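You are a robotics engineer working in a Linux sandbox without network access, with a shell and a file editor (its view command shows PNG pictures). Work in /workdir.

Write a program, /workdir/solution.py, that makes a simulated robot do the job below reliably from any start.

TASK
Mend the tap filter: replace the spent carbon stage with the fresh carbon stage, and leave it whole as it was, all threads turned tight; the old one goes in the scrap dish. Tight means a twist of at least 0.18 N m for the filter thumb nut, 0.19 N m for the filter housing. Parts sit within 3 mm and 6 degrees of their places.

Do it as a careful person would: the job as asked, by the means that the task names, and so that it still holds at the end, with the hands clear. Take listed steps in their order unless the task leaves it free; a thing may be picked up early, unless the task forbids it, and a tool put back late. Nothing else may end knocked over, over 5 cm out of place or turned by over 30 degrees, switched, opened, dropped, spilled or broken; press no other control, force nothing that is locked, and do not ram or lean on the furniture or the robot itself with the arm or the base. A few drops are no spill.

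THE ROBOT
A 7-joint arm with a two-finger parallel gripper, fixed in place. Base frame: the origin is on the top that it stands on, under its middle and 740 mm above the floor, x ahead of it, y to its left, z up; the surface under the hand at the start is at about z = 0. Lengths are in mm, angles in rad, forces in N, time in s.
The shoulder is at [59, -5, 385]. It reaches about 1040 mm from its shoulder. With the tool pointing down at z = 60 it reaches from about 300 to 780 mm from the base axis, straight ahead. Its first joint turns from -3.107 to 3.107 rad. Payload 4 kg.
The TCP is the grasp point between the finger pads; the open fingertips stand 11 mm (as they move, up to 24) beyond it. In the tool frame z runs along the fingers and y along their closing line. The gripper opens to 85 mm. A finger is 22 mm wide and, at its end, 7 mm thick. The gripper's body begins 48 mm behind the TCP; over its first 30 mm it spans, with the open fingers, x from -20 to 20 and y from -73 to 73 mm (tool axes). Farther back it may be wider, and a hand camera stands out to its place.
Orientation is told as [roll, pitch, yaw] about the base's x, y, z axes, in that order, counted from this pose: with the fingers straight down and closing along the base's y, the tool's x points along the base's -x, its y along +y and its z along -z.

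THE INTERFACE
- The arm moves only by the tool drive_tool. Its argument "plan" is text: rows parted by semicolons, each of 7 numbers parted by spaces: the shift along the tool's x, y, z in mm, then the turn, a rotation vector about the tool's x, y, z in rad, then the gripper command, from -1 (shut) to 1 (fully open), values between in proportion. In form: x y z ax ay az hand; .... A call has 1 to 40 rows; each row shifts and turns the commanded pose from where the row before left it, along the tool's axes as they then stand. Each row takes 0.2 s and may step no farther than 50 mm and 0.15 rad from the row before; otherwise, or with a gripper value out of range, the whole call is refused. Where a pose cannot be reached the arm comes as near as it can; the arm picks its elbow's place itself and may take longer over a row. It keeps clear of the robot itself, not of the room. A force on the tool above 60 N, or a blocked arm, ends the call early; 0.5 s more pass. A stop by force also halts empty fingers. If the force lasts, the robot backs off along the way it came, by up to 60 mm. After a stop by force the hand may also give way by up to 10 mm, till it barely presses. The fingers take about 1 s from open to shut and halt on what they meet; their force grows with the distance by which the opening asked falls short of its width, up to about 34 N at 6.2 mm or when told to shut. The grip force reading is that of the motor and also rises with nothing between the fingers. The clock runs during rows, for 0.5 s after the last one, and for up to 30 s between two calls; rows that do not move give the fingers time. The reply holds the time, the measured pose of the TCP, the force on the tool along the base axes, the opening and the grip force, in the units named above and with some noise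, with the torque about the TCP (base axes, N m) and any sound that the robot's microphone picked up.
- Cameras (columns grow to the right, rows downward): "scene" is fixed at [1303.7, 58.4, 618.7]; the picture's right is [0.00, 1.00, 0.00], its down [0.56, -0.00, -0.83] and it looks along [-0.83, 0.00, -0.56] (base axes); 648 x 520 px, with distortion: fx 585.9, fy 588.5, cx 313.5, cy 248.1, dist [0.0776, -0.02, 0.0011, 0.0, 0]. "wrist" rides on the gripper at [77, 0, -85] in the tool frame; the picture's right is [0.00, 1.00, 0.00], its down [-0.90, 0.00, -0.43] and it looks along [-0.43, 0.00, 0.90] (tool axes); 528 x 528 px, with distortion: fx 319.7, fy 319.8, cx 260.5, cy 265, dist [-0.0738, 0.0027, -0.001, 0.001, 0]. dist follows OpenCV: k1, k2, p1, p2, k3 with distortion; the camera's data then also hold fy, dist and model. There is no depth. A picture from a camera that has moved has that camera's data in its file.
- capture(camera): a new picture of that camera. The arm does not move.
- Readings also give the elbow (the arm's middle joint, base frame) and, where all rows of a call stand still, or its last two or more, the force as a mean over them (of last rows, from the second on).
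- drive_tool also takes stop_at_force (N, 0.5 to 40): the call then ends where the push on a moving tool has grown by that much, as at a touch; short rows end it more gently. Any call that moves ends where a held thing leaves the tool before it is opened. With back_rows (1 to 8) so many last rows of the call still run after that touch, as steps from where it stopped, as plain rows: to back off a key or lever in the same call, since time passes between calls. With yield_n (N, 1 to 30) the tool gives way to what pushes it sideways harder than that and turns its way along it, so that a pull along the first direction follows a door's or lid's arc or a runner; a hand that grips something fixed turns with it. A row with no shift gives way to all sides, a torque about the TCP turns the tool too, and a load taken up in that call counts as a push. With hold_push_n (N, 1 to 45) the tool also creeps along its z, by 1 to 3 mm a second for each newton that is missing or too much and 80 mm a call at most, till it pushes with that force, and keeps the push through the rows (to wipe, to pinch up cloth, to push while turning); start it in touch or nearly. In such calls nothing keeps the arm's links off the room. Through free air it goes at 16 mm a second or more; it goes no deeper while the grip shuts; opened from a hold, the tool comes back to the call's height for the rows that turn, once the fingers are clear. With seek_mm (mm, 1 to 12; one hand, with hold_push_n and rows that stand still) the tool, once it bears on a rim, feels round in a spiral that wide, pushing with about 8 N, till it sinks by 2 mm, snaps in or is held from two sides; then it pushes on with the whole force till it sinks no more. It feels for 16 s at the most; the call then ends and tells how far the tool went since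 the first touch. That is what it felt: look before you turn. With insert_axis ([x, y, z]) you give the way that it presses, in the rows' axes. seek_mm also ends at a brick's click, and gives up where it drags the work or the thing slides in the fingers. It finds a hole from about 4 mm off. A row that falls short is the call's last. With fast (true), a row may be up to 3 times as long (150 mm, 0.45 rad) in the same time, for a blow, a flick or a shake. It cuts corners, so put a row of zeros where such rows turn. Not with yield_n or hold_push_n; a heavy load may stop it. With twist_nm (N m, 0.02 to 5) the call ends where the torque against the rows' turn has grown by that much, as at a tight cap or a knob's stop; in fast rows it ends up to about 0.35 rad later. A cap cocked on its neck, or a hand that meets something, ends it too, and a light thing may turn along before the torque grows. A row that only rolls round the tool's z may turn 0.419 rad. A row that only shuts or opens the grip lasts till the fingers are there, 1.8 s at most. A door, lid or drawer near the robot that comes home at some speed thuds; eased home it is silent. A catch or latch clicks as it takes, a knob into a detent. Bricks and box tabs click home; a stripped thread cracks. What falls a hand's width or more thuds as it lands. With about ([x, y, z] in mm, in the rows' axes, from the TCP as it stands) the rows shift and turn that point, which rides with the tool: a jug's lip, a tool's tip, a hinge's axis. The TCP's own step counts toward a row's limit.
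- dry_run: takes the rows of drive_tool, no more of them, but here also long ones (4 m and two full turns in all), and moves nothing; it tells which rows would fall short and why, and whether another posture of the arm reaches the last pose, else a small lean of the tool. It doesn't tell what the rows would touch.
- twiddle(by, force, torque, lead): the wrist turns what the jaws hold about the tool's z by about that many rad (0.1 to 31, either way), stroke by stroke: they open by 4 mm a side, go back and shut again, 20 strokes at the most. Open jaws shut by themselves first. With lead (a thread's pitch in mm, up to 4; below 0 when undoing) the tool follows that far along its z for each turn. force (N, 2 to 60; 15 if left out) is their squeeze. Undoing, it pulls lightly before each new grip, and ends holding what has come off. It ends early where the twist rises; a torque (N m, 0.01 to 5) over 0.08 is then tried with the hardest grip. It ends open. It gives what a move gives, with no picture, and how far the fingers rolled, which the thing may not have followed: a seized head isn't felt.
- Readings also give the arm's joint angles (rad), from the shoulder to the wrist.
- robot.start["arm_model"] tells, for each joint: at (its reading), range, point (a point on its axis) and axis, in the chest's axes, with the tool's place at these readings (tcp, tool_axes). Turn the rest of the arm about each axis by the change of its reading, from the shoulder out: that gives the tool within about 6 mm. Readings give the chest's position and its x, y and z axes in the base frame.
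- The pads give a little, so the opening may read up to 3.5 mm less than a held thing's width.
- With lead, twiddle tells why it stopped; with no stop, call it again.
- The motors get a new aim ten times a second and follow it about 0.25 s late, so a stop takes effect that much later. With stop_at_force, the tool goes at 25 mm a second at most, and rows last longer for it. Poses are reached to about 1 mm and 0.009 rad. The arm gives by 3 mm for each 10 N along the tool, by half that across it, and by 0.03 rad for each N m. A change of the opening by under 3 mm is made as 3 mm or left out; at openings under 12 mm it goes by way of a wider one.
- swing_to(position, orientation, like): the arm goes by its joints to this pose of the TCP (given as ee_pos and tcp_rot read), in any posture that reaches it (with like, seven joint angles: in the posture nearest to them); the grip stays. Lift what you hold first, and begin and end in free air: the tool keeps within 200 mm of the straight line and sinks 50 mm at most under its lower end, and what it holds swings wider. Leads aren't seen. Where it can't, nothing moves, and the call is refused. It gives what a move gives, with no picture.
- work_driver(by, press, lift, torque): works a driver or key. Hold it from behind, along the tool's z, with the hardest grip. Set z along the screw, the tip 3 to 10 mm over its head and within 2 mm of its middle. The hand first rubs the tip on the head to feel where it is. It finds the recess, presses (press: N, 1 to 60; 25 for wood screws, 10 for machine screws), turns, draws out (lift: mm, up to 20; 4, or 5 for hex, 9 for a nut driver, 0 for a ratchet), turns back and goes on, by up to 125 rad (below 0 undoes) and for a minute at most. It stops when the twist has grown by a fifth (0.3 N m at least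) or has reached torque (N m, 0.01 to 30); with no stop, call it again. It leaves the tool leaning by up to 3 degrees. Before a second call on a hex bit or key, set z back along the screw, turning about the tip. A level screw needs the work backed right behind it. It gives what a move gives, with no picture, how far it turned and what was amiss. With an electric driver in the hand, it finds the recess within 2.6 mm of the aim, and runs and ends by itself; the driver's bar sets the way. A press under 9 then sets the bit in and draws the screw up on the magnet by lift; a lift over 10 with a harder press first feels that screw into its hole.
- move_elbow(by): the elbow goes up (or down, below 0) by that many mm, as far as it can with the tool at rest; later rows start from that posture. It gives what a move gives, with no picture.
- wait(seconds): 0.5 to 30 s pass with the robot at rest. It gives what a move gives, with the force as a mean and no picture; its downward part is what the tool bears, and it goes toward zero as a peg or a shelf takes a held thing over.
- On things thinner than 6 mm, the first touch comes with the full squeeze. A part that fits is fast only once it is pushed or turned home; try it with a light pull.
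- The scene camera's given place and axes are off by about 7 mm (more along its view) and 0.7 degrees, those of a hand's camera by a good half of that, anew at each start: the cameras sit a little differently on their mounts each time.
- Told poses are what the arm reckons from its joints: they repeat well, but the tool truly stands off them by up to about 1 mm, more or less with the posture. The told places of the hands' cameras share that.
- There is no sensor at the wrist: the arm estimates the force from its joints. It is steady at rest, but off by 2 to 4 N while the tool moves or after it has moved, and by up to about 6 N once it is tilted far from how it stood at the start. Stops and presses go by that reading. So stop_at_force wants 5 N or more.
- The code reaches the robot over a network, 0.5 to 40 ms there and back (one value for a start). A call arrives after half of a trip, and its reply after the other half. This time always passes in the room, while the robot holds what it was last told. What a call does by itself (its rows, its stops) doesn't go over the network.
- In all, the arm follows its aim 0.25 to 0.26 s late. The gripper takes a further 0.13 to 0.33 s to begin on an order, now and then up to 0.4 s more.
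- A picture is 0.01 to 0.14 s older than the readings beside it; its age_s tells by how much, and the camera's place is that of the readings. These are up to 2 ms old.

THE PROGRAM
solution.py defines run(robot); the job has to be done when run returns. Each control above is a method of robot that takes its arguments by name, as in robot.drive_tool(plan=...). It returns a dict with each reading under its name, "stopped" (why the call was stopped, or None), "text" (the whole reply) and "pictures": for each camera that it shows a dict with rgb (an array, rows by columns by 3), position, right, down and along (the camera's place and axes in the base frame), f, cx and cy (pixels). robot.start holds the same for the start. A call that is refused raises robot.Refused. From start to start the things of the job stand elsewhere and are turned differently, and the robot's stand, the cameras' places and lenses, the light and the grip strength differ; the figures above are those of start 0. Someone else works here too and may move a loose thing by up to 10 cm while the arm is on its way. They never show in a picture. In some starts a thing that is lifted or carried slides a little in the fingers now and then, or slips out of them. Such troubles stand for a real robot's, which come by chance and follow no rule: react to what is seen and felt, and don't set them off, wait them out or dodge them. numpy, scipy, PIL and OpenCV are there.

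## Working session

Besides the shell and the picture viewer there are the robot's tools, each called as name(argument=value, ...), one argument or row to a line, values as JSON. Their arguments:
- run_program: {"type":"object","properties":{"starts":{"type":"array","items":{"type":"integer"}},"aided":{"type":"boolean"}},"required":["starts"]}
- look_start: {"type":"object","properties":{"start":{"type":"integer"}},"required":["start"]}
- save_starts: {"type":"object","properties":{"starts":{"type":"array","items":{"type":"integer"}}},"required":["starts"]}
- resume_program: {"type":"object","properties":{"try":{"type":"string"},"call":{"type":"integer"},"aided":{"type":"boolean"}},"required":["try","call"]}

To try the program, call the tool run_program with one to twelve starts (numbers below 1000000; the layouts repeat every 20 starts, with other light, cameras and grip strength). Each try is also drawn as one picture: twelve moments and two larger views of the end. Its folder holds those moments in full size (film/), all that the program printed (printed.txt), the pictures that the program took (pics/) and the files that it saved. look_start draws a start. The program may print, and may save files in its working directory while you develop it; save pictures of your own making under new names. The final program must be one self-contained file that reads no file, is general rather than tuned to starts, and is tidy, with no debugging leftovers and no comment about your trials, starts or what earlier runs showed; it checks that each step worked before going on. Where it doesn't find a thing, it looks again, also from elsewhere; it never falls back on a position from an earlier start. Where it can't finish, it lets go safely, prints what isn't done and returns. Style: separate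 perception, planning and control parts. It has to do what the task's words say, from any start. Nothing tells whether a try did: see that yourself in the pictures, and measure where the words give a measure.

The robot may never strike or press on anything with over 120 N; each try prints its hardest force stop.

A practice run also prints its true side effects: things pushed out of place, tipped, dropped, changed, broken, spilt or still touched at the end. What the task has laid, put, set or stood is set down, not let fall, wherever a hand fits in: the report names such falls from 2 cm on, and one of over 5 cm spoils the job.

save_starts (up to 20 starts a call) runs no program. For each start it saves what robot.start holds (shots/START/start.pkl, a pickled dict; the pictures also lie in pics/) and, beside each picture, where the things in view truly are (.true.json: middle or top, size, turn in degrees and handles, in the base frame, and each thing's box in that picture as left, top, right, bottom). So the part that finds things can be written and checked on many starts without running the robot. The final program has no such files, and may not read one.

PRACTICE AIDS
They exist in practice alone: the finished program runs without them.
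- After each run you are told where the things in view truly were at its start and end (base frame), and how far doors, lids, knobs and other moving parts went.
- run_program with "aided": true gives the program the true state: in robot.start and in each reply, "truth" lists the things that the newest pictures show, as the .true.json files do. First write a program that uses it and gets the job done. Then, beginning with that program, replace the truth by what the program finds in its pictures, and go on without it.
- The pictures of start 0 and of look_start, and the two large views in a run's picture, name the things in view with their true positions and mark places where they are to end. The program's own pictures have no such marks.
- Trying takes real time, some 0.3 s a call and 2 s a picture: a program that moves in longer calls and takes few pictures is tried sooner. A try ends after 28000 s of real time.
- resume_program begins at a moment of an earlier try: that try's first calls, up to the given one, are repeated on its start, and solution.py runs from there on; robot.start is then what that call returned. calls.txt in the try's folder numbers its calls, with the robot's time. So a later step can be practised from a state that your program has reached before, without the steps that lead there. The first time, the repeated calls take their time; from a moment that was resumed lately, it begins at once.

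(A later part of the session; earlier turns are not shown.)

```bash
cd /workdir && wc -l dev/src/* && cat dev/src/a_head.py dev/src/b_things.py
```

```text
  110 dev/src/a_head.py
  116 dev/src/b_things.py
  200 dev/src/c_view.py
  154 dev/src/d_find.py
  280 dev/src/e_plan.py
  119 dev/src/f_arm.py
  519 dev/src/g_job.py
 1498 total
"""Replace the spent carbon stage of the tap filter and close the filter again.

The file has four parts: what is known of the things, perception, planning and
control. The job at the end of the file puts them together. Lengths are in mm,
angles in rad, in the robot's base frame.
"""
import math
from contextlib import suppress
from dataclasses import dataclass
from functools import lru_cache, partial
from itertools import chain

import cv2
import numpy as np
from scipy import ndimage
from scipy.optimize import least_squares
from scipy.spatial.transform import Rotation

UP = np.array([0.0, 0.0, 1.0])


def unit(vector):
    return vector / np.linalg.norm(vector, axis=-1, keepdims=True)


def turn(rotation_vector):
    return Rotation.from_rotvec(rotation_vector).as_matrix()


def turn_between(a, b):
    """The shortest rotation that takes the direction a to the direction b."""
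    normal = np.cross(a, b)
    size = np.linalg.norm(normal)
    if size < 1e-9:
        return np.eye(3) if a @ b > 0 else turn([math.pi, 0, 0])
    return turn(normal / size * math.atan2(size, a @ b))


def wrap(angle):
    return (angle + math.pi) % math.tau - math.pi


def heading(angle):
    return np.array([math.cos(angle), math.sin(angle), 0.0])


def circle(radius, z, count):
    angle = np.linspace(0, math.tau, count, endpoint=False)
    return np.column_stack([radius * np.cos(angle), radius * np.sin(angle), np.full(count, z)])


def dots_along(corners, spacing):
    """Evenly spaced points on the line through these corners."""
    corners = np.asarray(corners, float)
    return np.vstack([np.linspace(a, b, math.ceil(np.linalg.norm(b - a) / spacing) + 1)
                      for a, b in zip(corners, corners[1:])])


def at_height(place, z):
    return np.array([place[0], place[1], z], float)


def apart(a, b):
    """Distance between two places, seen from above."""
    return math.hypot(a[0] - b[0], a[1] - b[1])


@dataclass
class Frame:
    """A position with three axes (the columns of axes)."""
    origin: np.ndarray
    axes: np.ndarray

    @classmethod
    def along(cls, origin, axis=UP):
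        return cls(np.array(origin, float), turn_between(UP, axis))

    @property
    def axis(self):
        return self.axes[:, 2]

    @property
    def tilt(self):
        return math.acos(np.clip(self.axis[2], -1, 1))

    def shifted(self, shift):
        return Frame(self.origin + shift, self.axes)

    def turned(self, rotation_vector, pivot):
        rotation = turn(rotation_vector)
        return Frame(pivot + rotation @ (self.origin - pivot), rotation @ self.axes)

    def inverse(self):
        return Frame(-self.origin @ self.axes, self.axes.T)

    def to_world(self, points):
        return np.asarray(points, float) @ self.axes.T + self.origin

    def to_local(self, points):
        return (np.asarray(points, float) - self.origin) @ self.axes

    def carry(self, local):
        """The frame that is given in this one, in the world."""
        return Frame(self.to_world(local.origin), self.axes @ local.axes)

    def relate(self, other):
        """The other frame, given in this one."""
        return self.inverse().carry(other)


# ----------------------------------------------------------------------------
# What is known of the things
# ----------------------------------------------------------------------------

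@dataclass(frozen=True)
class Shape:
    """A round body. Its frame lies in the middle of its underside, z along its axis."""
    solids: tuple       # (radius, low, high): cylinders that fill it
    rings: tuple        # (radius, z): circular edges
    walls: tuple = ()   # (radius, low, high): sides that show as straight edges

    @property
    def radius(self):
        return max(radius for radius, _, _ in self.solids)

    @property
    def height(self):
        return max(high for _, _, high in self.solids)

    def corners(self):
        return np.vstack([circle(radius, z, 24) for radius, *ends in self.solids for z in ends])


@dataclass(frozen=True)
class Grip:
    height: float       # of the gripped point on the part's axis
    depth: float        # how far that point lies beyond the TCP
    width: float        # the opening that the fingers then read


@dataclass(frozen=True)
class Thread:
    pitch: float
    turn: float         # from where it takes to where it is tight

    def rise(self, angle):
        return self.pitch * angle / math.tau


@dataclass(frozen=True)
class Part:
    name: str
    shape: Shape
    colour: tuple
    patch: tuple        # (radius, z) of a circle within the coloured portion
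    seat: float         # height of its underside in the closed filter
    end_grip: Grip
    side_grip: Grip
    thread: Thread = None


# Limits of log(red / green), log(blue / green) and log(brightness), counted from the table's wood.
USUAL_WOOD = (0.15, -0.23, 4.85)
WOOD = ((-0.045, 0.03), (-0.07, 0.03), (-0.8, 0.45))
BLUE = ((-1.6, -0.33), (0.42, 1.5), (-2.0, 0.6))
TEAL = ((-0.42, -0.185), (0.1, 0.33), (-0.7, 0.5))
BLACK = ((-0.3, -0.02), (0.1, 0.42), (-2.6, -0.45))
WHITE = ((-0.2, -0.02), (0.08, 0.32), (-0.15, 0.9))
OLIVE = ((-0.03, 0.25), (-0.5, -0.07), (-1.6, -0.2))

STAGE = Shape(solids=((24, 0.5, 22.5), (22.5, 0, 24)),
              rings=((24.3, 22.7), (6.7, 24), (24.3, 0.3), (6.7, 0)), walls=((24.4, 1, 22),))
STAGE_GRIP = Grip(14, 12, 47.7)
NUT_GRIP = Grip(9, 16, 31.2)
FRESH = Part("fresh carbon stage", STAGE, BLACK, (11, 20), 48, STAGE_GRIP, STAGE_GRIP)
SPENT = Part("spent carbon stage", STAGE, OLIVE, (11, 20), 48, STAGE_GRIP, STAGE_GRIP)
SEDIMENT = Part("sediment stage", STAGE, WHITE, (11, 20), 72, STAGE_GRIP, STAGE_GRIP)
NUT = Part("thumb nut",
           Shape(solids=((15.2, 3.6, 14), (14.8, 14, 15), (12, 0, 4)),
                 rings=((15.1, 14.9), (4.35, 15), (15.3, 3.6), (4.35, 0)), walls=((15.5, 3, 15),)),
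           BLUE, (10, 12), 96, NUT_GRIP, NUT_GRIP, Thread(1.25, 37.7))
HOUSING = Part("housing",
               Shape(solids=((29.5, 0, 97), (27, 97, 101), (16.6, 101, 117)),
                     rings=((16.75, 117.3), (29.8, 96.8)), walls=((29.8, 8, 95), (18.2, 103, 117))),
               BLUE, (11, 108), 24, Grip(110, 15, 36), Grip(75, 14, 59), Thread(3.0, 12.6))

FOOT = Shape(solids=((58, 0, 22),), rings=((58.5, 22), (35.25, 31.5), (31.75, 31)))
CLOSED_FILTER = Part("filter",
                     Shape(solids=FOOT.solids + tuple((radius, low + HOUSING.seat, high + HOUSING.seat)
                                                      for radius, low, high in HOUSING.shape.solids),
                           rings=((16.75, 141.3), (29.8, 120.9), (58.5, 22))),
                     BLUE, (20, 123), 0, HOUSING.end_grip, HOUSING.side_grip)
MINERAL_TOP = 48
ROD_TOP = 108
CORE = Shape(solids=((24, 22, MINERAL_TOP), (5, 22, 95), (3.5, 22, ROD_TOP)), rings=())
# Middle lines of the two pipes, in the foot's frame, whose x points to the spout.
SPOUT = ((54, 0, 22), (81, 0, 55), (84, 0, 108), (87, 6, 119), (102, 42, 118), (104, 47, 96))
INLET = ((34, -50, 16), (46, -68, 16))
DISH_HALF_SIZE = (65, 55)
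DISH_FLOOR, DISH_RIM = 5, 25

SHOULDER = np.array([60.0, 0.0, 385.0])
WRIST_BEHIND_TCP = 310
WRIST_REACH = 722
WIDEST_GAP = 85
POINTING_DOWN = np.diag([-1.0, 1.0, -1.0])


def finger_boxes(gap):
    """Boxes (low corner, high corner) in the tool's frame that cover the fingers."""
    tip = np.interp(gap, [0, 35, 48, 60, 72, 85], [24, 22.5, 21, 19, 16, 11])
    boxes = []
    for side in (-1, 1):
        for half_x, near, far, back, front in ((11.5, 0, 8, -18, tip), (15, 5, 19, -30, tip - 6),
                                               (21, 2, 45, -75, -13)):
            low, high = sorted((side * (gap / 2 + near), side * (gap / 2 + far)))
            boxes.append(((-half_x, low, back), (half_x, high, front)))
    return boxes


PALM_BOX = ((-24, -75, -80), (24, 75, -46))
WRIST_BOXES = (((-42, -48, -360), (42, 48, -78)),
               ((50, -28, -130), (103, 28, -62)),
               ((-60, -28, -145), (-40, 28, -106)))
```

```bash
cd /workdir && cat dev/src/f_arm.py
```

```text
# ----------------------------------------------------------------------------
# Control
# ----------------------------------------------------------------------------

class Mishap(Exception):
    """A step did not go as planned."""


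class Arm:
    """Moves the tool through given poses and keeps the newest readings."""

    MOST_ROWS = 40

    def __init__(self, robot):
        self.robot = robot
        self.reading = robot.start
        self.aim = self.tool
        self.fingers = 1.0

    @property
    def tool(self):
        rotation = Rotation.from_euler("xyz", self.reading["tcp_rot"]).as_matrix()
        return Frame(np.array(self.reading["ee_pos"], float), rotation @ POINTING_DOWN)

    @property
    def gap(self):
        return self.reading["finger_gap"]

    @property
    def twist(self):
        """Torque on the tool against a clockwise turn."""
        return self.reading["wrist_torque"][2]

    def follow(self, poses, **options):
        """Drive through the poses, one row each. True if a stop that was asked for ended the move."""
        for first in range(0, len(poses), self.MOST_ROWS):
            rows = []
            for pose in poses[first:first + self.MOST_ROWS]:
                step = self.aim.relate(pose)
                rows.append((*step.origin, *Rotation.from_matrix(step.axes).as_rotvec(), self.fingers))
                self.aim = pose
            plan = "; ".join(" ".join(f"{value:.4f}" for value in row) for row in rows)
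            self.reading = self.robot.drive_tool(plan=plan, **options)
            stopped = self.reading["stopped"]
            if stopped:
                self.aim = self.tool
                if "asked" in stopped:
                    return True
                raise Mishap(stopped)
        return False

    def move(self, goal, step=35.0):
        """A move through free air. What the arm then reads also tells where its aim truly lies."""
        self.follow(path_between(self.aim, goal, step))
        miss = self.aim.relate(self.tool)
        if np.linalg.norm(miss.origin) > 6:
            self.aim = self.tool
            raise Mishap("the arm fell short of its aim")
        self.aim = self.aim.carry(Frame(miss.origin / 3, turn(Rotation.from_matrix(miss.axes).as_rotvec() / 3)))

    def feel(self, goal, step=2.5, force=6.0):
        """Move gently toward the goal. True if the tool touched something on the way."""
        return self.follow(path_between(self.aim, goal, step), stop_at_force=force)

    def screw(self, angle, rise, step, about=None, **options):
        """Turn anticlockwise, as seen from above, and rise: along the tool's own axis or that of a frame."""
        pivot, axis = (self.aim.origin, -self.aim.axis) if about is None else (about.origin, about.axis)
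        shares = np.linspace(0, 1, max(1, math.ceil(abs(angle) / step)) + 1)[1:]
        return self.follow([self.aim.turned(share * angle * axis, pivot).shifted(share * rise * axis)
                            for share in shares], **options)

    def rise(self, height):
        """A short step up or down. Against something firm the arm is a spring of about 2 N a millimetre."""
        self.follow([self.aim.shifted(height * UP)] * 2)

    def wind(self, pitch, twist):
        """Screw in, stroke by stroke. Returns the angle turned and whether the twist was reached; ends open."""
        self.reading = self.robot.twiddle(by=31.0, force=22.0, torque=twist, lead=pitch)
        angle, reached = self.reading["fingers rolled"], "twist" in (self.reading["stopped"] or "")
        self.aim, self.fingers = self.tool, 2 * self.gap / WIDEST_GAP - 1
        self.screw(-self.reading["joint angles"][6], 0.0, 0.4)
        return angle, reached

    def set_fingers(self, gap):
        self.fingers = min(2 * gap / WIDEST_GAP - 1, 1.0)
        self.follow([self.aim])

    def rest(self):
        self.reading = self.robot.wait(seconds=0.5)

    def straighten(self, roll):
        """Bring the elbow back into the arm's upright plane. The tool must be high and free."""
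        place = self.tool.origin
        yaw = wrap(roll + bearing(place) - math.pi)
        try:
            self.reading = self.robot.swing_to(position=place.tolist(), orientation=[0.0, 0.0, yaw],
                                               like=[bearing(place), 0.6, 0.0, 1.6, 0.0, 0.94, roll])
        except self.robot.Refused:
            return
        self.aim = self.tool


class Eyes:
    """Takes pictures and keeps the hand camera's mounting error."""

    def __init__(self, robot, arm):
        self.robot, self.arm = robot, arm
        self.fixture = arm.tool.relate(camera_frame(robot.start["pictures"]["wrist"]))
        self.mount = np.zeros(6)

    def from_hand(self):
        self.arm.rest()
        picture = self.robot.capture(camera="wrist")["pictures"]["wrist"]
        return View(picture, self.arm.tool.carry(self.fixture), self.mount, self.arm.tool, self.arm.gap)

    def from_outside(self):
        return View(self.robot.capture(camera="scene")["pictures"]["scene"])
```

```bash
cd /workdir && cat dev/src/g_job.py
```

```text
class Scout:
    """Carries the hand camera about and keeps the bench's record true."""

    LIKELY = 0.35
    SURE = 0.55

    def __init__(self, arm, eyes, bench):
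        self.arm, self.eyes, self.bench = arm, eyes, bench

    def travel(self, goal, part=None, hold=None):
        """Go to the goal by way of a height that clears everything, also with a part in the hand."""
        points = hand_points(round(self.arm.gap))
        if part is not None:
            points = np.vstack([points, hold.to_world(part.shape.corners())])
        for pose in plan_crossing(Obstacles(self.bench, part), self.arm.aim, goal, points):
            if np.linalg.norm(pose.origin - self.arm.aim.origin) > 1 or pose is goal:
                self.arm.move(pose, 35.0 if part is None else 22.0)

    def look_down_on(self, place, height, roll):
        goal = brought_in_reach(tool_pose(at_height(place, height), roll))
        if self.bench.foot is None:
            self.arm.move(goal)
        else:
            self.travel(goal)
        return self.eyes.from_hand()

    def look_round(self, place, height):
        """Three views of the place from three sides."""
        side = math.copysign(2.0, roll_of(self.arm.aim))
        return [self.look_down_on(place, height, roll) for roll in (side, 0.0, -side)]

    def lookouts(self, near):
        """Ever more views in which to seek something that was last near that place."""
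        yield self.look_down_on(near, 300, np.clip(roll_of(self.arm.aim), -2, 2))
        yield self.eyes.from_outside()
        for roll in (2.0, 0.0, -2.0):
            yield self.look_down_on(near, 330, roll)
        for aside in (0.45, -0.45):
            yield self.look_down_on(SHOULDER + 480 * heading(bearing(near) + aside), 350, 0.0)
            yield self.eyes.from_outside()

    def tidy_posture(self):
        if abs(self.arm.reading["joint angles"][2]) > 0.9:
            place = SHOULDER + min(apart(self.arm.aim.origin, SHOULDER), 640) * heading(bearing(self.arm.aim.origin))
            self.travel(tool_pose(at_height(place, 330), roll_of(self.arm.aim)))
            self.arm.straighten(0.0)

    def survey(self):
        """Find the filter, calibrate the hand camera on it, then find the other things."""
        self.bench.foot = None
        self.arm.set_fingers(WIDEST_GAP)
        self.arm.move(self.arm.aim.shifted(max(0.0, 345 - self.arm.aim.origin[2]) * UP))
        self.arm.straighten(math.copysign(2.0, self.arm.reading["joint angles"][6]))
        views = self.find_filter()
        self.bench.poses = {part: self.bench.seated(part) for part in (SPENT, SEDIMENT, NUT, HOUSING)}
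        self.bench.map_table(views)
        self.search(FRESH, self.bench.foot.origin, [self.eyes.from_outside(), *views])
        self.search_dish(self.bench.foot.origin, [self.eyes.from_outside(), *views])

    def find_filter(self):
        for view in chain([self.eyes.from_outside()], self.lookouts(self.arm.aim.origin)):
            for score, rough in sightings(view, CLOSED_FILTER, may_lie=False)[:2]:
                views = self.study_filter(rough.origin) if score > 0.3 else None
                if views:
                    return views
        raise Mishap("the filter is nowhere to be seen")

    def study_filter(self, place):
        """Measure the filter and the camera's mounting. Returns the views taken, or None if it isn't there."""
        view = self.look_down_on(place, 330, math.copysign(2.0, roll_of(self.arm.aim)))
        seen = sightings(view, CLOSED_FILTER, may_lie=False)
        if not seen or seen[0][0] < 0.25:
            return None
        high = self.look_round(seen[0][1].origin, 300)
        rough = calibrate(high, seen[0][1])
        if rough.support < 0.6:
            return None
        views = high + self.look_round(rough.pose.origin, 185)
        fit = calibrate(views, rough.pose)
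        if fit.support < 0.7:
            return None
        self.eyes.mount[:] = fit.mount
        self.bench.foot = find_spout(views, fit.pose.origin)
        return views

    def track_foot(self, view, also_hidden_by=()):
        """Correct the foot's place from a close view. False if the view doesn't show it there."""
        fit = fit_foot(view, self.bench.foot, [*self.bench.bodies(), *also_hidden_by])
        if fit.support > 0.4:
            self.bench.move_foot(fit.pose.origin)
        return fit.support > 0.4

    def search_foot(self):
        for view in self.lookouts(self.bench.foot.origin):
            if view.tool is not None:
                fit = find_foot(view, self.bench.foot)
                if fit.support > 0.4:
                    self.bench.move_foot(fit.pose.origin)
                    views = self.look_round(fit.pose.origin, 280)
                    self.bench.foot = find_spout(views, self.bench.foot.origin)
                    self.bench.map_table(views)
                    return
        raise Mishap("the filter's foot is nowhere to be seen")

    def locate(self, part, view):
        """Fit the part about the place where it is thought to rest."""
        pose, others = self.bench.poses[part], self.bench.bodies(without=part)
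        if part.thread is not None and self.bench.on_rod(part):
            return fit_on_axis(view, part, Frame.along(at_height(self.bench.foot.origin, pose.origin[2])), others)
        return fit_standing(view, part, pose, others)

    def track(self, part, view):
        """Correct the part's pose from a close view. False if the view doesn't show it there."""
        if self.bench.on_rod(part) and not self.track_foot(view):
            self.search_foot()
            return False
        fit = self.locate(part, view)
        found = likeness(view, part, fit) > self.LIKELY
        if found:
            self.bench.poses[part] = fit.pose
        return found

    def candidates(self, part, view):
        """(likeness, pose) for the places where the part may have come to rest, the likeliest first."""
        found = [(score, pose) for score, pose in sightings(view, part) if self.bench.has_room(part, pose)]
        for guess in self.bench.resting_places(part):
            if view.shows(guess.origin[None])[0]:
                fit = fit_standing(view, part, guess, self.bench.bodies(without=part))
                found.append((likeness(view, part, fit), fit.pose))
        return sorted(found, key=lambda item: -item[0])

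    def search(self, part, near, views=()):
        """Seek the part in ever more views, and make sure of what they suggest from close by."""
        self.bench.poses.pop(part, None)
        tried = []
        for view in chain(views, self.lookouts(near)):
            for score, rough in self.candidates(part, view):
                if score > self.LIKELY and all(apart(rough.origin, place) > 40 for place in tried[-4:]):
                    tried.append(rough.origin)
                    if self.confirm(part, rough):
                        return
        raise Mishap(f"the {part.name} is nowhere to be seen")

    def confirm(self, part, rough):
        middle = rough.to_world(part.shape.height / 2 * UP)
        if self.bench.terrain[cell_of(middle)] > 60 and self.bench.seen[cell_of(middle)]:
            return False
        view = self.look_down_on(middle, middle[2] + 180, np.clip(roll_of(self.arm.aim), -1.5, 1.5))
        self.bench.map_table([view])
        found = self.candidates(part, view)
        if not found or found[0][0] < self.SURE or apart(found[0][1].origin, middle) > 150:
            return False
        self.bench.poses[part] = found[0][1]
        self.bench.map_table([])
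        return True

    def search_dish(self, near, views=()):
        for view in chain(views, self.lookouts(near)):
            rough = find_dish([view])
            if rough is not None:
                close = self.look_down_on(rough.origin, 230, np.clip(roll_of(self.arm.aim), -1.5, 1.5))
                dish = find_dish([close])
                if dish is not None:
                    self.bench.dish = dish
                    self.bench.map_table([close])
                    return
        raise Mishap("the scrap dish is nowhere to be seen")


class Worker:
    """Handles the parts: grips, carries, sets down and screws, and checks each of these."""

    ATTEMPTS = 7
    HOVER = 50
    SWEEP = 1.7         # the wrist rolls this far to either side in a stroke
    PULL = 2.5          # an aim this far ahead of a firm part pulls or pushes with about 5 N
    TIGHT = 0.3

    def __init__(self, robot):
        self.arm = Arm(robot)
        self.eyes = Eyes(robot, self.arm)
        self.bench = Bench()
        self.scout = Scout(self.arm, self.eyes, self.bench)
        self.held = None
        self.hold = None        # the held part's pose in the tool's frame
        self.grip = None

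    # Steps of the job

    def survey(self):
        for _ in range(2):
            try:
                return self.scout.survey()
            except Mishap as mishap:
                print(f"Survey: {mishap}.")
        raise Mishap("the things of the job were not all found")

    def bring(self, part, deliver):
        """Take the part and deliver it; after a mishap, find it and begin again."""
        for _ in range(self.ATTEMPTS):
            try:
                self.pick(part)
                return deliver()
            except Mishap as mishap:
                print(f"{part.name.capitalize()}: {mishap}.")
                self.let_go()
        raise Mishap(f"too many mishaps with the {part.name}")

    def withdraw(self):
        self.scout.travel(brought_in_reach(tool_pose(at_height(self.arm.aim.origin, 320), 0.0)))

    def let_go(self):
        """Leave the hand empty and in free air. What it still holds is set down."""
        if self.held is not None and self.held not in self.bench.poses and self.is_holding():
            try:
                return self.put_aside()
            except Mishap:
                self.lower_and_open()
        self.held = None
        self.arm.set_fingers(max(self.arm.gap, 50) + 12)
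        self.arm.move(brought_in_reach(self.arm.aim.shifted(max(0.0, 200 - self.arm.aim.origin[2]) * UP)), 15.0)

    def lower_and_open(self):
        with suppress(Mishap):
            if self.is_holding():
                self.arm.feel(Frame(at_height(self.arm.aim.origin, 20), self.arm.aim.axes), 4.0)

    # Taking

    def is_holding(self):
        self.arm.rest()
        return self.arm.fingers == -1 and abs(self.arm.gap - self.grip.width) < 5

    def pick(self, part):
        """Grip the part end-on and free it. One that can't be gripped so is first stood up elsewhere."""
        for _ in range(4):
            self.take(part)
            if self.bench.on_rod(part):
                self.draw_off_rod()
            del self.bench.poses[part]
            if self.hold.axis[2] < -0.995:
                return
            self.put_aside()
        raise Mishap("it does not come to stand upright")

    def hover_over(self, part):
        """Bring the open fingers over the part as it is seen now. Returns the pose in which to shut them."""
        self.scout.tidy_posture()
        for _ in range(5):
            expected = self.bench.poses[part]
            on_rod = self.bench.on_rod(part)
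            plan = plan_grip(self.bench, part, -self.SWEEP if on_rod and part.thread else 0.0)
            if plan is None:
                self.scout.search(part, expected.origin)
                continue
            _, goal, self.grip = plan
            hover = max(self.HOVER, 160 - goal.origin[2] if on_rod else 0) * UP
            self.arm.set_fingers(opening_for(self.grip))
            self.scout.travel(brought_in_reach(goal.shifted(hover)))
            if not self.scout.track(part, self.eyes.from_hand()):
                self.scout.search(part, self.bench.poses[part].origin)
            elif apart(self.bench.poses[part].origin, expected.origin) < 10:
                goal = self.bench.poses[part].carry(expected.relate(goal))
                self.arm.move(goal.shifted(self.HOVER * UP))
                return goal
        raise Mishap("the fingers find no way to it")

    def take(self, part):
        if part not in self.bench.poses:
            self.scout.search(part, self.arm.aim.origin)
        goal = self.hover_over(part)
        if self.arm.feel(goal, 5.0, 9.0):
            raise Mishap("the hand met something on its way down")
        fit = self.scout.locate(part, self.eyes.from_hand())
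        if fit.support < 0.35 or apart(fit.pose.origin, self.bench.poses[part].origin) > 4:
            raise Mishap("it has been moved")
        self.held = part
        self.shut_fingers()

    def shut_fingers(self):
        """Grip the resting part and see how it then sits in the hand."""
        self.arm.set_fingers(0)
        if not self.is_holding():
            raise Mishap("the fingers missed it")
        part, view = self.held, self.eyes.from_hand()
        fit = fit_standing(view, part, self.bench.poses[part], self.bench.bodies(without=part), (6, 4, 2.5, 1.5, 1.5))
        self.hold = view.tool.relate(fit.pose)

    def draw_off_rod(self):
        if self.held.thread is not None:
            self.unscrew()
        bottom = self.arm.aim.carry(self.hold).origin[2]
        self.arm.move(brought_in_reach(self.arm.aim.shifted((ROD_TOP + 12 - bottom) * UP)), 10.0)

    def has_slid(self, view):
        """Whether the part has moved in the fingers. If so, the hold is set right."""
        fit, slid = fit_held(view, self.held, self.hold)
        if fit.support > 0.4:
            self.hold = fit.pose
        return slid

    # Threads

    def comes_free(self, pull):
        """Try the gripped part by raising the aim. If its thread holds it, the pull is taken back."""
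        before = self.arm.tool.origin[2]
        self.arm.rise(pull)
        if self.arm.tool.origin[2] - before > 0.45 * pull:
            return True
        self.arm.rise(-pull)
        return False

    def regrip(self, roll):
        """Open, roll the wrist round the rod's axis and shut again on the part as it is seen."""
        part = self.held
        self.arm.set_fingers(self.grip.width + 14)
        self.arm.screw(roll - roll_of(self.arm.aim), 0.0, 0.4)
        if not self.scout.track(part, self.eyes.from_hand()):
            raise Mishap("it is not seen on its thread")
        self.hold = Frame((self.grip.height + self.grip.depth) * UP, POINTING_DOWN)
        self.arm.move(tool_pose(self.bench.poses[part].origin + self.hold.origin, roll))
        self.arm.set_fingers(0)
        if not self.is_holding():
            raise Mishap("the fingers missed it")

    def note_pose(self):
        """Record the gripped part as being on the rod, at the height at which the hand has it."""
        height = self.arm.tool.carry(self.hold).origin[2]
        self.bench.poses[self.held] = Frame.along(at_height(self.bench.foot.origin, height))

    def unscrew(self):
        """Undo under a light pull, for the thread lets go at its end only when it is pulled."""
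        thread, turned = self.held.thread, 0.5
        self.arm.screw(turned, thread.rise(turned), 0.06)
        while turned < 1.3 * thread.turn + 4:
            before = roll_of(self.arm.aim)
            self.arm.rise(self.PULL)
            if self.arm.screw(self.SWEEP - before, thread.rise(self.SWEEP - before), 0.22, twist_nm=0.35):
                self.arm.rise(self.PULL)
            turned += max(roll_of(self.arm.aim) - before, 0.5)
            if self.comes_free(self.PULL):
                return
            self.arm.rise(-self.PULL)
            self.note_pose()
            self.regrip(-self.SWEEP)
        raise Mishap("it does not come off its thread")

    def thread_takes(self):
        """Turn the part on by one stroke under a light push. True if it then withstands a pull."""
        part, angle = self.held, roll_of(self.arm.aim) + self.SWEEP
        self.note_pose()
        self.arm.rise(-self.PULL)
        self.arm.screw(-angle, -part.thread.rise(angle), 0.14, about=self.arm.aim.carry(self.hold))
        self.arm.rise(self.PULL)
        self.note_pose()
        if not self.comes_free(2 * self.PULL):
            return True
        del self.bench.poses[part]
        return False

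    def tighten(self):
        part = self.held
        for _ in range(8):
            angle, reached = self.arm.wind(part.thread.pitch, self.TIGHT)
            height = max(self.bench.poses[part].origin[2] - part.thread.rise(angle), part.seat)
            self.bench.poses[part] = Frame.along(at_height(self.bench.foot.origin, height))
            self.regrip(0.0)
            if reached and self.bench.poses[part].origin[2] < part.seat + 2 and self.bears_twist():
                return
        raise Mishap("it does not turn tight")

    def bears_twist(self):
        """Turn on in small steps. True once the part resists with the full twist, as a mean of several readings."""
        twists = []
        for _ in range(8):
            self.arm.screw(-0.04, 0.0, 0.04)
            twists.append(self.arm.twist)
            if len(twists) >= 4 and np.mean(twists[-4:]) > self.TIGHT:
                return True
        return False

    # Putting down

    def lower_onto(self, goal, slack):
        """Lower the held part toward the goal. True if it comes to rest less than slack above it."""
        near = goal.shifted(12 * UP)
        if self.arm.aim.origin[2] > near.origin[2] and self.arm.feel(near, 4.0, 7.0):
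            return False
        touched = self.arm.feel(goal.shifted(-6 * UP), 2.0)
        return touched and self.arm.tool.origin[2] < goal.origin[2] + slack

    def release(self, pose=None):
        """Open, rise and see that the part rests where it was put."""
        part = self.held
        self.bench.poses[part] = pose or self.arm.tool.carry(self.hold)
        self.arm.set_fingers(self.grip.width + 13)
        self.held = None
        self.arm.move(self.arm.aim.shifted(self.HOVER * UP), 12.0)
        return self.scout.track(part, self.eyes.from_hand())

    def put_aside(self):
        """Set the held part down on the bare table, upright if the grip allows."""
        part, gap = self.held, self.grip.width + 13
        for place in parking_places(self.bench, part):
            slants = (0.0,) if part is HOUSING else (0.0, 0.2, 0.45, 0.7)
            plan = plan_set_down(self.bench, part, self.hold, place, gap, slants=slants)
            pose = Frame.along(place)
            if plan is None and self.hold.axis[2] > -0.5:
                plan, pose = plan_lay_down(self.bench, part, self.hold, place, gap), None
            if plan is None:
                continue
            self.scout.travel(plan[1].shifted(25 * UP), part, self.hold)
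            before = self.hold
            slid = self.has_slid(self.eyes.from_hand())
            goal = plan[1].carry(before).carry(self.hold.inverse())
            if self.lower_onto(goal, 10 if slid else 5):
                if not self.release(pose):
                    self.scout.search(part, place)
                return
            self.bench.blocked.append(place)
        raise Mishap("there is no free place to set it down")

    def put_in_dish(self):
        part, gap = self.held, self.grip.width + 13
        for _ in range(3):
            dish = self.bench.dish
            places = [dish.to_world([x, y, DISH_FLOOR]) for x in (0, -14, 14) for y in (0, -8, 8)]
            plans = [plan_set_down(self.bench, part, self.hold, place, gap, slants=(0, 0.1, 0.2, 0.3, 0.45))
                     for place in places]
            plan = best_of([(plan[0] + 0.05 * apart(place, dish.origin), plan[1], place)
                            for plan, place in zip(plans, places) if plan])
            if plan is None:
                raise Mishap("the hand finds no way into the dish")
            _, goal, place = plan
            self.scout.travel(brought_in_reach(goal.shifted(110 * UP)), part, self.hold)
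            view, before = self.eyes.from_hand(), self.hold
            self.has_slid(view)
            goal = goal.carry(before).carry(self.hold.inverse())
            if colour_share(view, TEAL, dish.to_world(circle(45, 15, 40))) > 0.6:
                self.arm.move(goal.shifted(40 * UP), 15.0)
                if not self.lower_onto(goal, 8):
                    raise Mishap("it met something above the dish's floor")
                if not self.release(Frame.along(place)):
                    raise Mishap("it is not seen in the dish")
                return
            self.put_aside()
            self.scout.search_dish(dish.origin)
            self.pick(part)
        raise Mishap("the dish keeps being moved")

    def hover_over_rod(self, rest):
        """Hold the part over the rod's tip and measure both. Returns the tool's pose with the part at rest."""
        part = self.held
        plan = plan_set_down(self.bench, part, self.hold, at_height(self.bench.foot.origin, rest),
                             self.grip.width + 13, self.SWEEP if part.thread else 0.0)
        if plan is None:
            raise Mishap("the hand finds no way to the rod")
        self.scout.travel(plan[1].shifted((ROD_TOP + 12 - rest) * UP), part, self.hold)
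        view, planned = self.eyes.from_hand(), self.bench.foot.origin
        if self.has_slid(view):
            raise Mishap("it has slid in the fingers")
        if not self.scout.track_foot(view, [(part.shape, view.tool.carry(self.hold))]):
            raise Mishap("the filter has been moved")
        return plan[1].shifted(self.bench.foot.origin - planned)

    def slide_down_rod(self, goal, slack):
        """Lower the part to the goal. Where it catches, the rod's chamfers are given time to guide it."""
        self.arm.move(Frame(at_height(goal.origin, self.arm.aim.origin[2]), goal.axes))
        caught_at = math.inf
        while not self.lower_onto(goal, slack):
            if self.arm.tool.origin[2] > caught_at - 0.4 or self.arm.tool.origin[2] < goal.origin[2]:
                return False
            caught_at = self.arm.tool.origin[2]
            goal = Frame(at_height(self.arm.aim.origin, goal.origin[2]), goal.axes)
        return True

    def put_on_rod(self):
        """Slide the held part down the rod, and screw it tight if it has a thread."""
        part, thread = self.held, self.held.thread
        rest = part.seat + (thread.rise(thread.turn) if thread else 0)
        for offset in (np.zeros(3), np.zeros(3), *circle(1.3, 0, 5), *circle(2.5, 0, 7)):
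            goal = self.hover_over_rod(rest).shifted(offset)
            if self.slide_down_rod(goal, 2.3 if part is NUT else 4) and (thread is None or self.thread_takes()):
                break
            self.arm.move(Frame(at_height(self.arm.aim.origin, goal.origin[2] + ROD_TOP + 12 - rest), self.arm.aim.axes), 10.0)
        else:
            raise Mishap("it does not go onto the rod")
        if thread is not None:
            self.tighten()
        if not self.release(self.bench.seated(part)) or abs(self.bench.poses[part].origin[2] - part.seat) > 2.5:
            raise Mishap("it is not seen in its place")


# ----------------------------------------------------------------------------
# The job
# ----------------------------------------------------------------------------

def run(robot):
    worker = Worker(robot)
    steps = [("find the filter, the fresh stage and the dish", worker.survey),
             ("take off the housing", partial(worker.bring, HOUSING, worker.put_aside)),
             ("take off the thumb nut", partial(worker.bring, NUT, worker.put_aside)),
             ("take off the sediment stage", partial(worker.bring, SEDIMENT, worker.put_aside)),
             ("put the spent stage in the dish", partial(worker.bring, SPENT, worker.put_in_dish)),
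             ("put the fresh stage in", partial(worker.bring, FRESH, worker.put_on_rod)),
             ("put the sediment stage back", partial(worker.bring, SEDIMENT, worker.put_on_rod)),
             ("screw the thumb nut tight", partial(worker.bring, NUT, worker.put_on_rod)),
             ("screw the housing tight", partial(worker.bring, HOUSING, worker.put_on_rod)),
             ("take the hand away", worker.withdraw)]
    for done, (_, step) in enumerate(steps):
        try:
            step()
        except (Mishap, robot.Refused) as trouble:
            print(f"Stopped: {trouble}.")
            print("Not done: " + "; ".join(name for name, _ in steps[done:]) + ".")
            with suppress(Mishap, robot.Refused):
                worker.let_go()
            return
    print("The filter is mended.")
```

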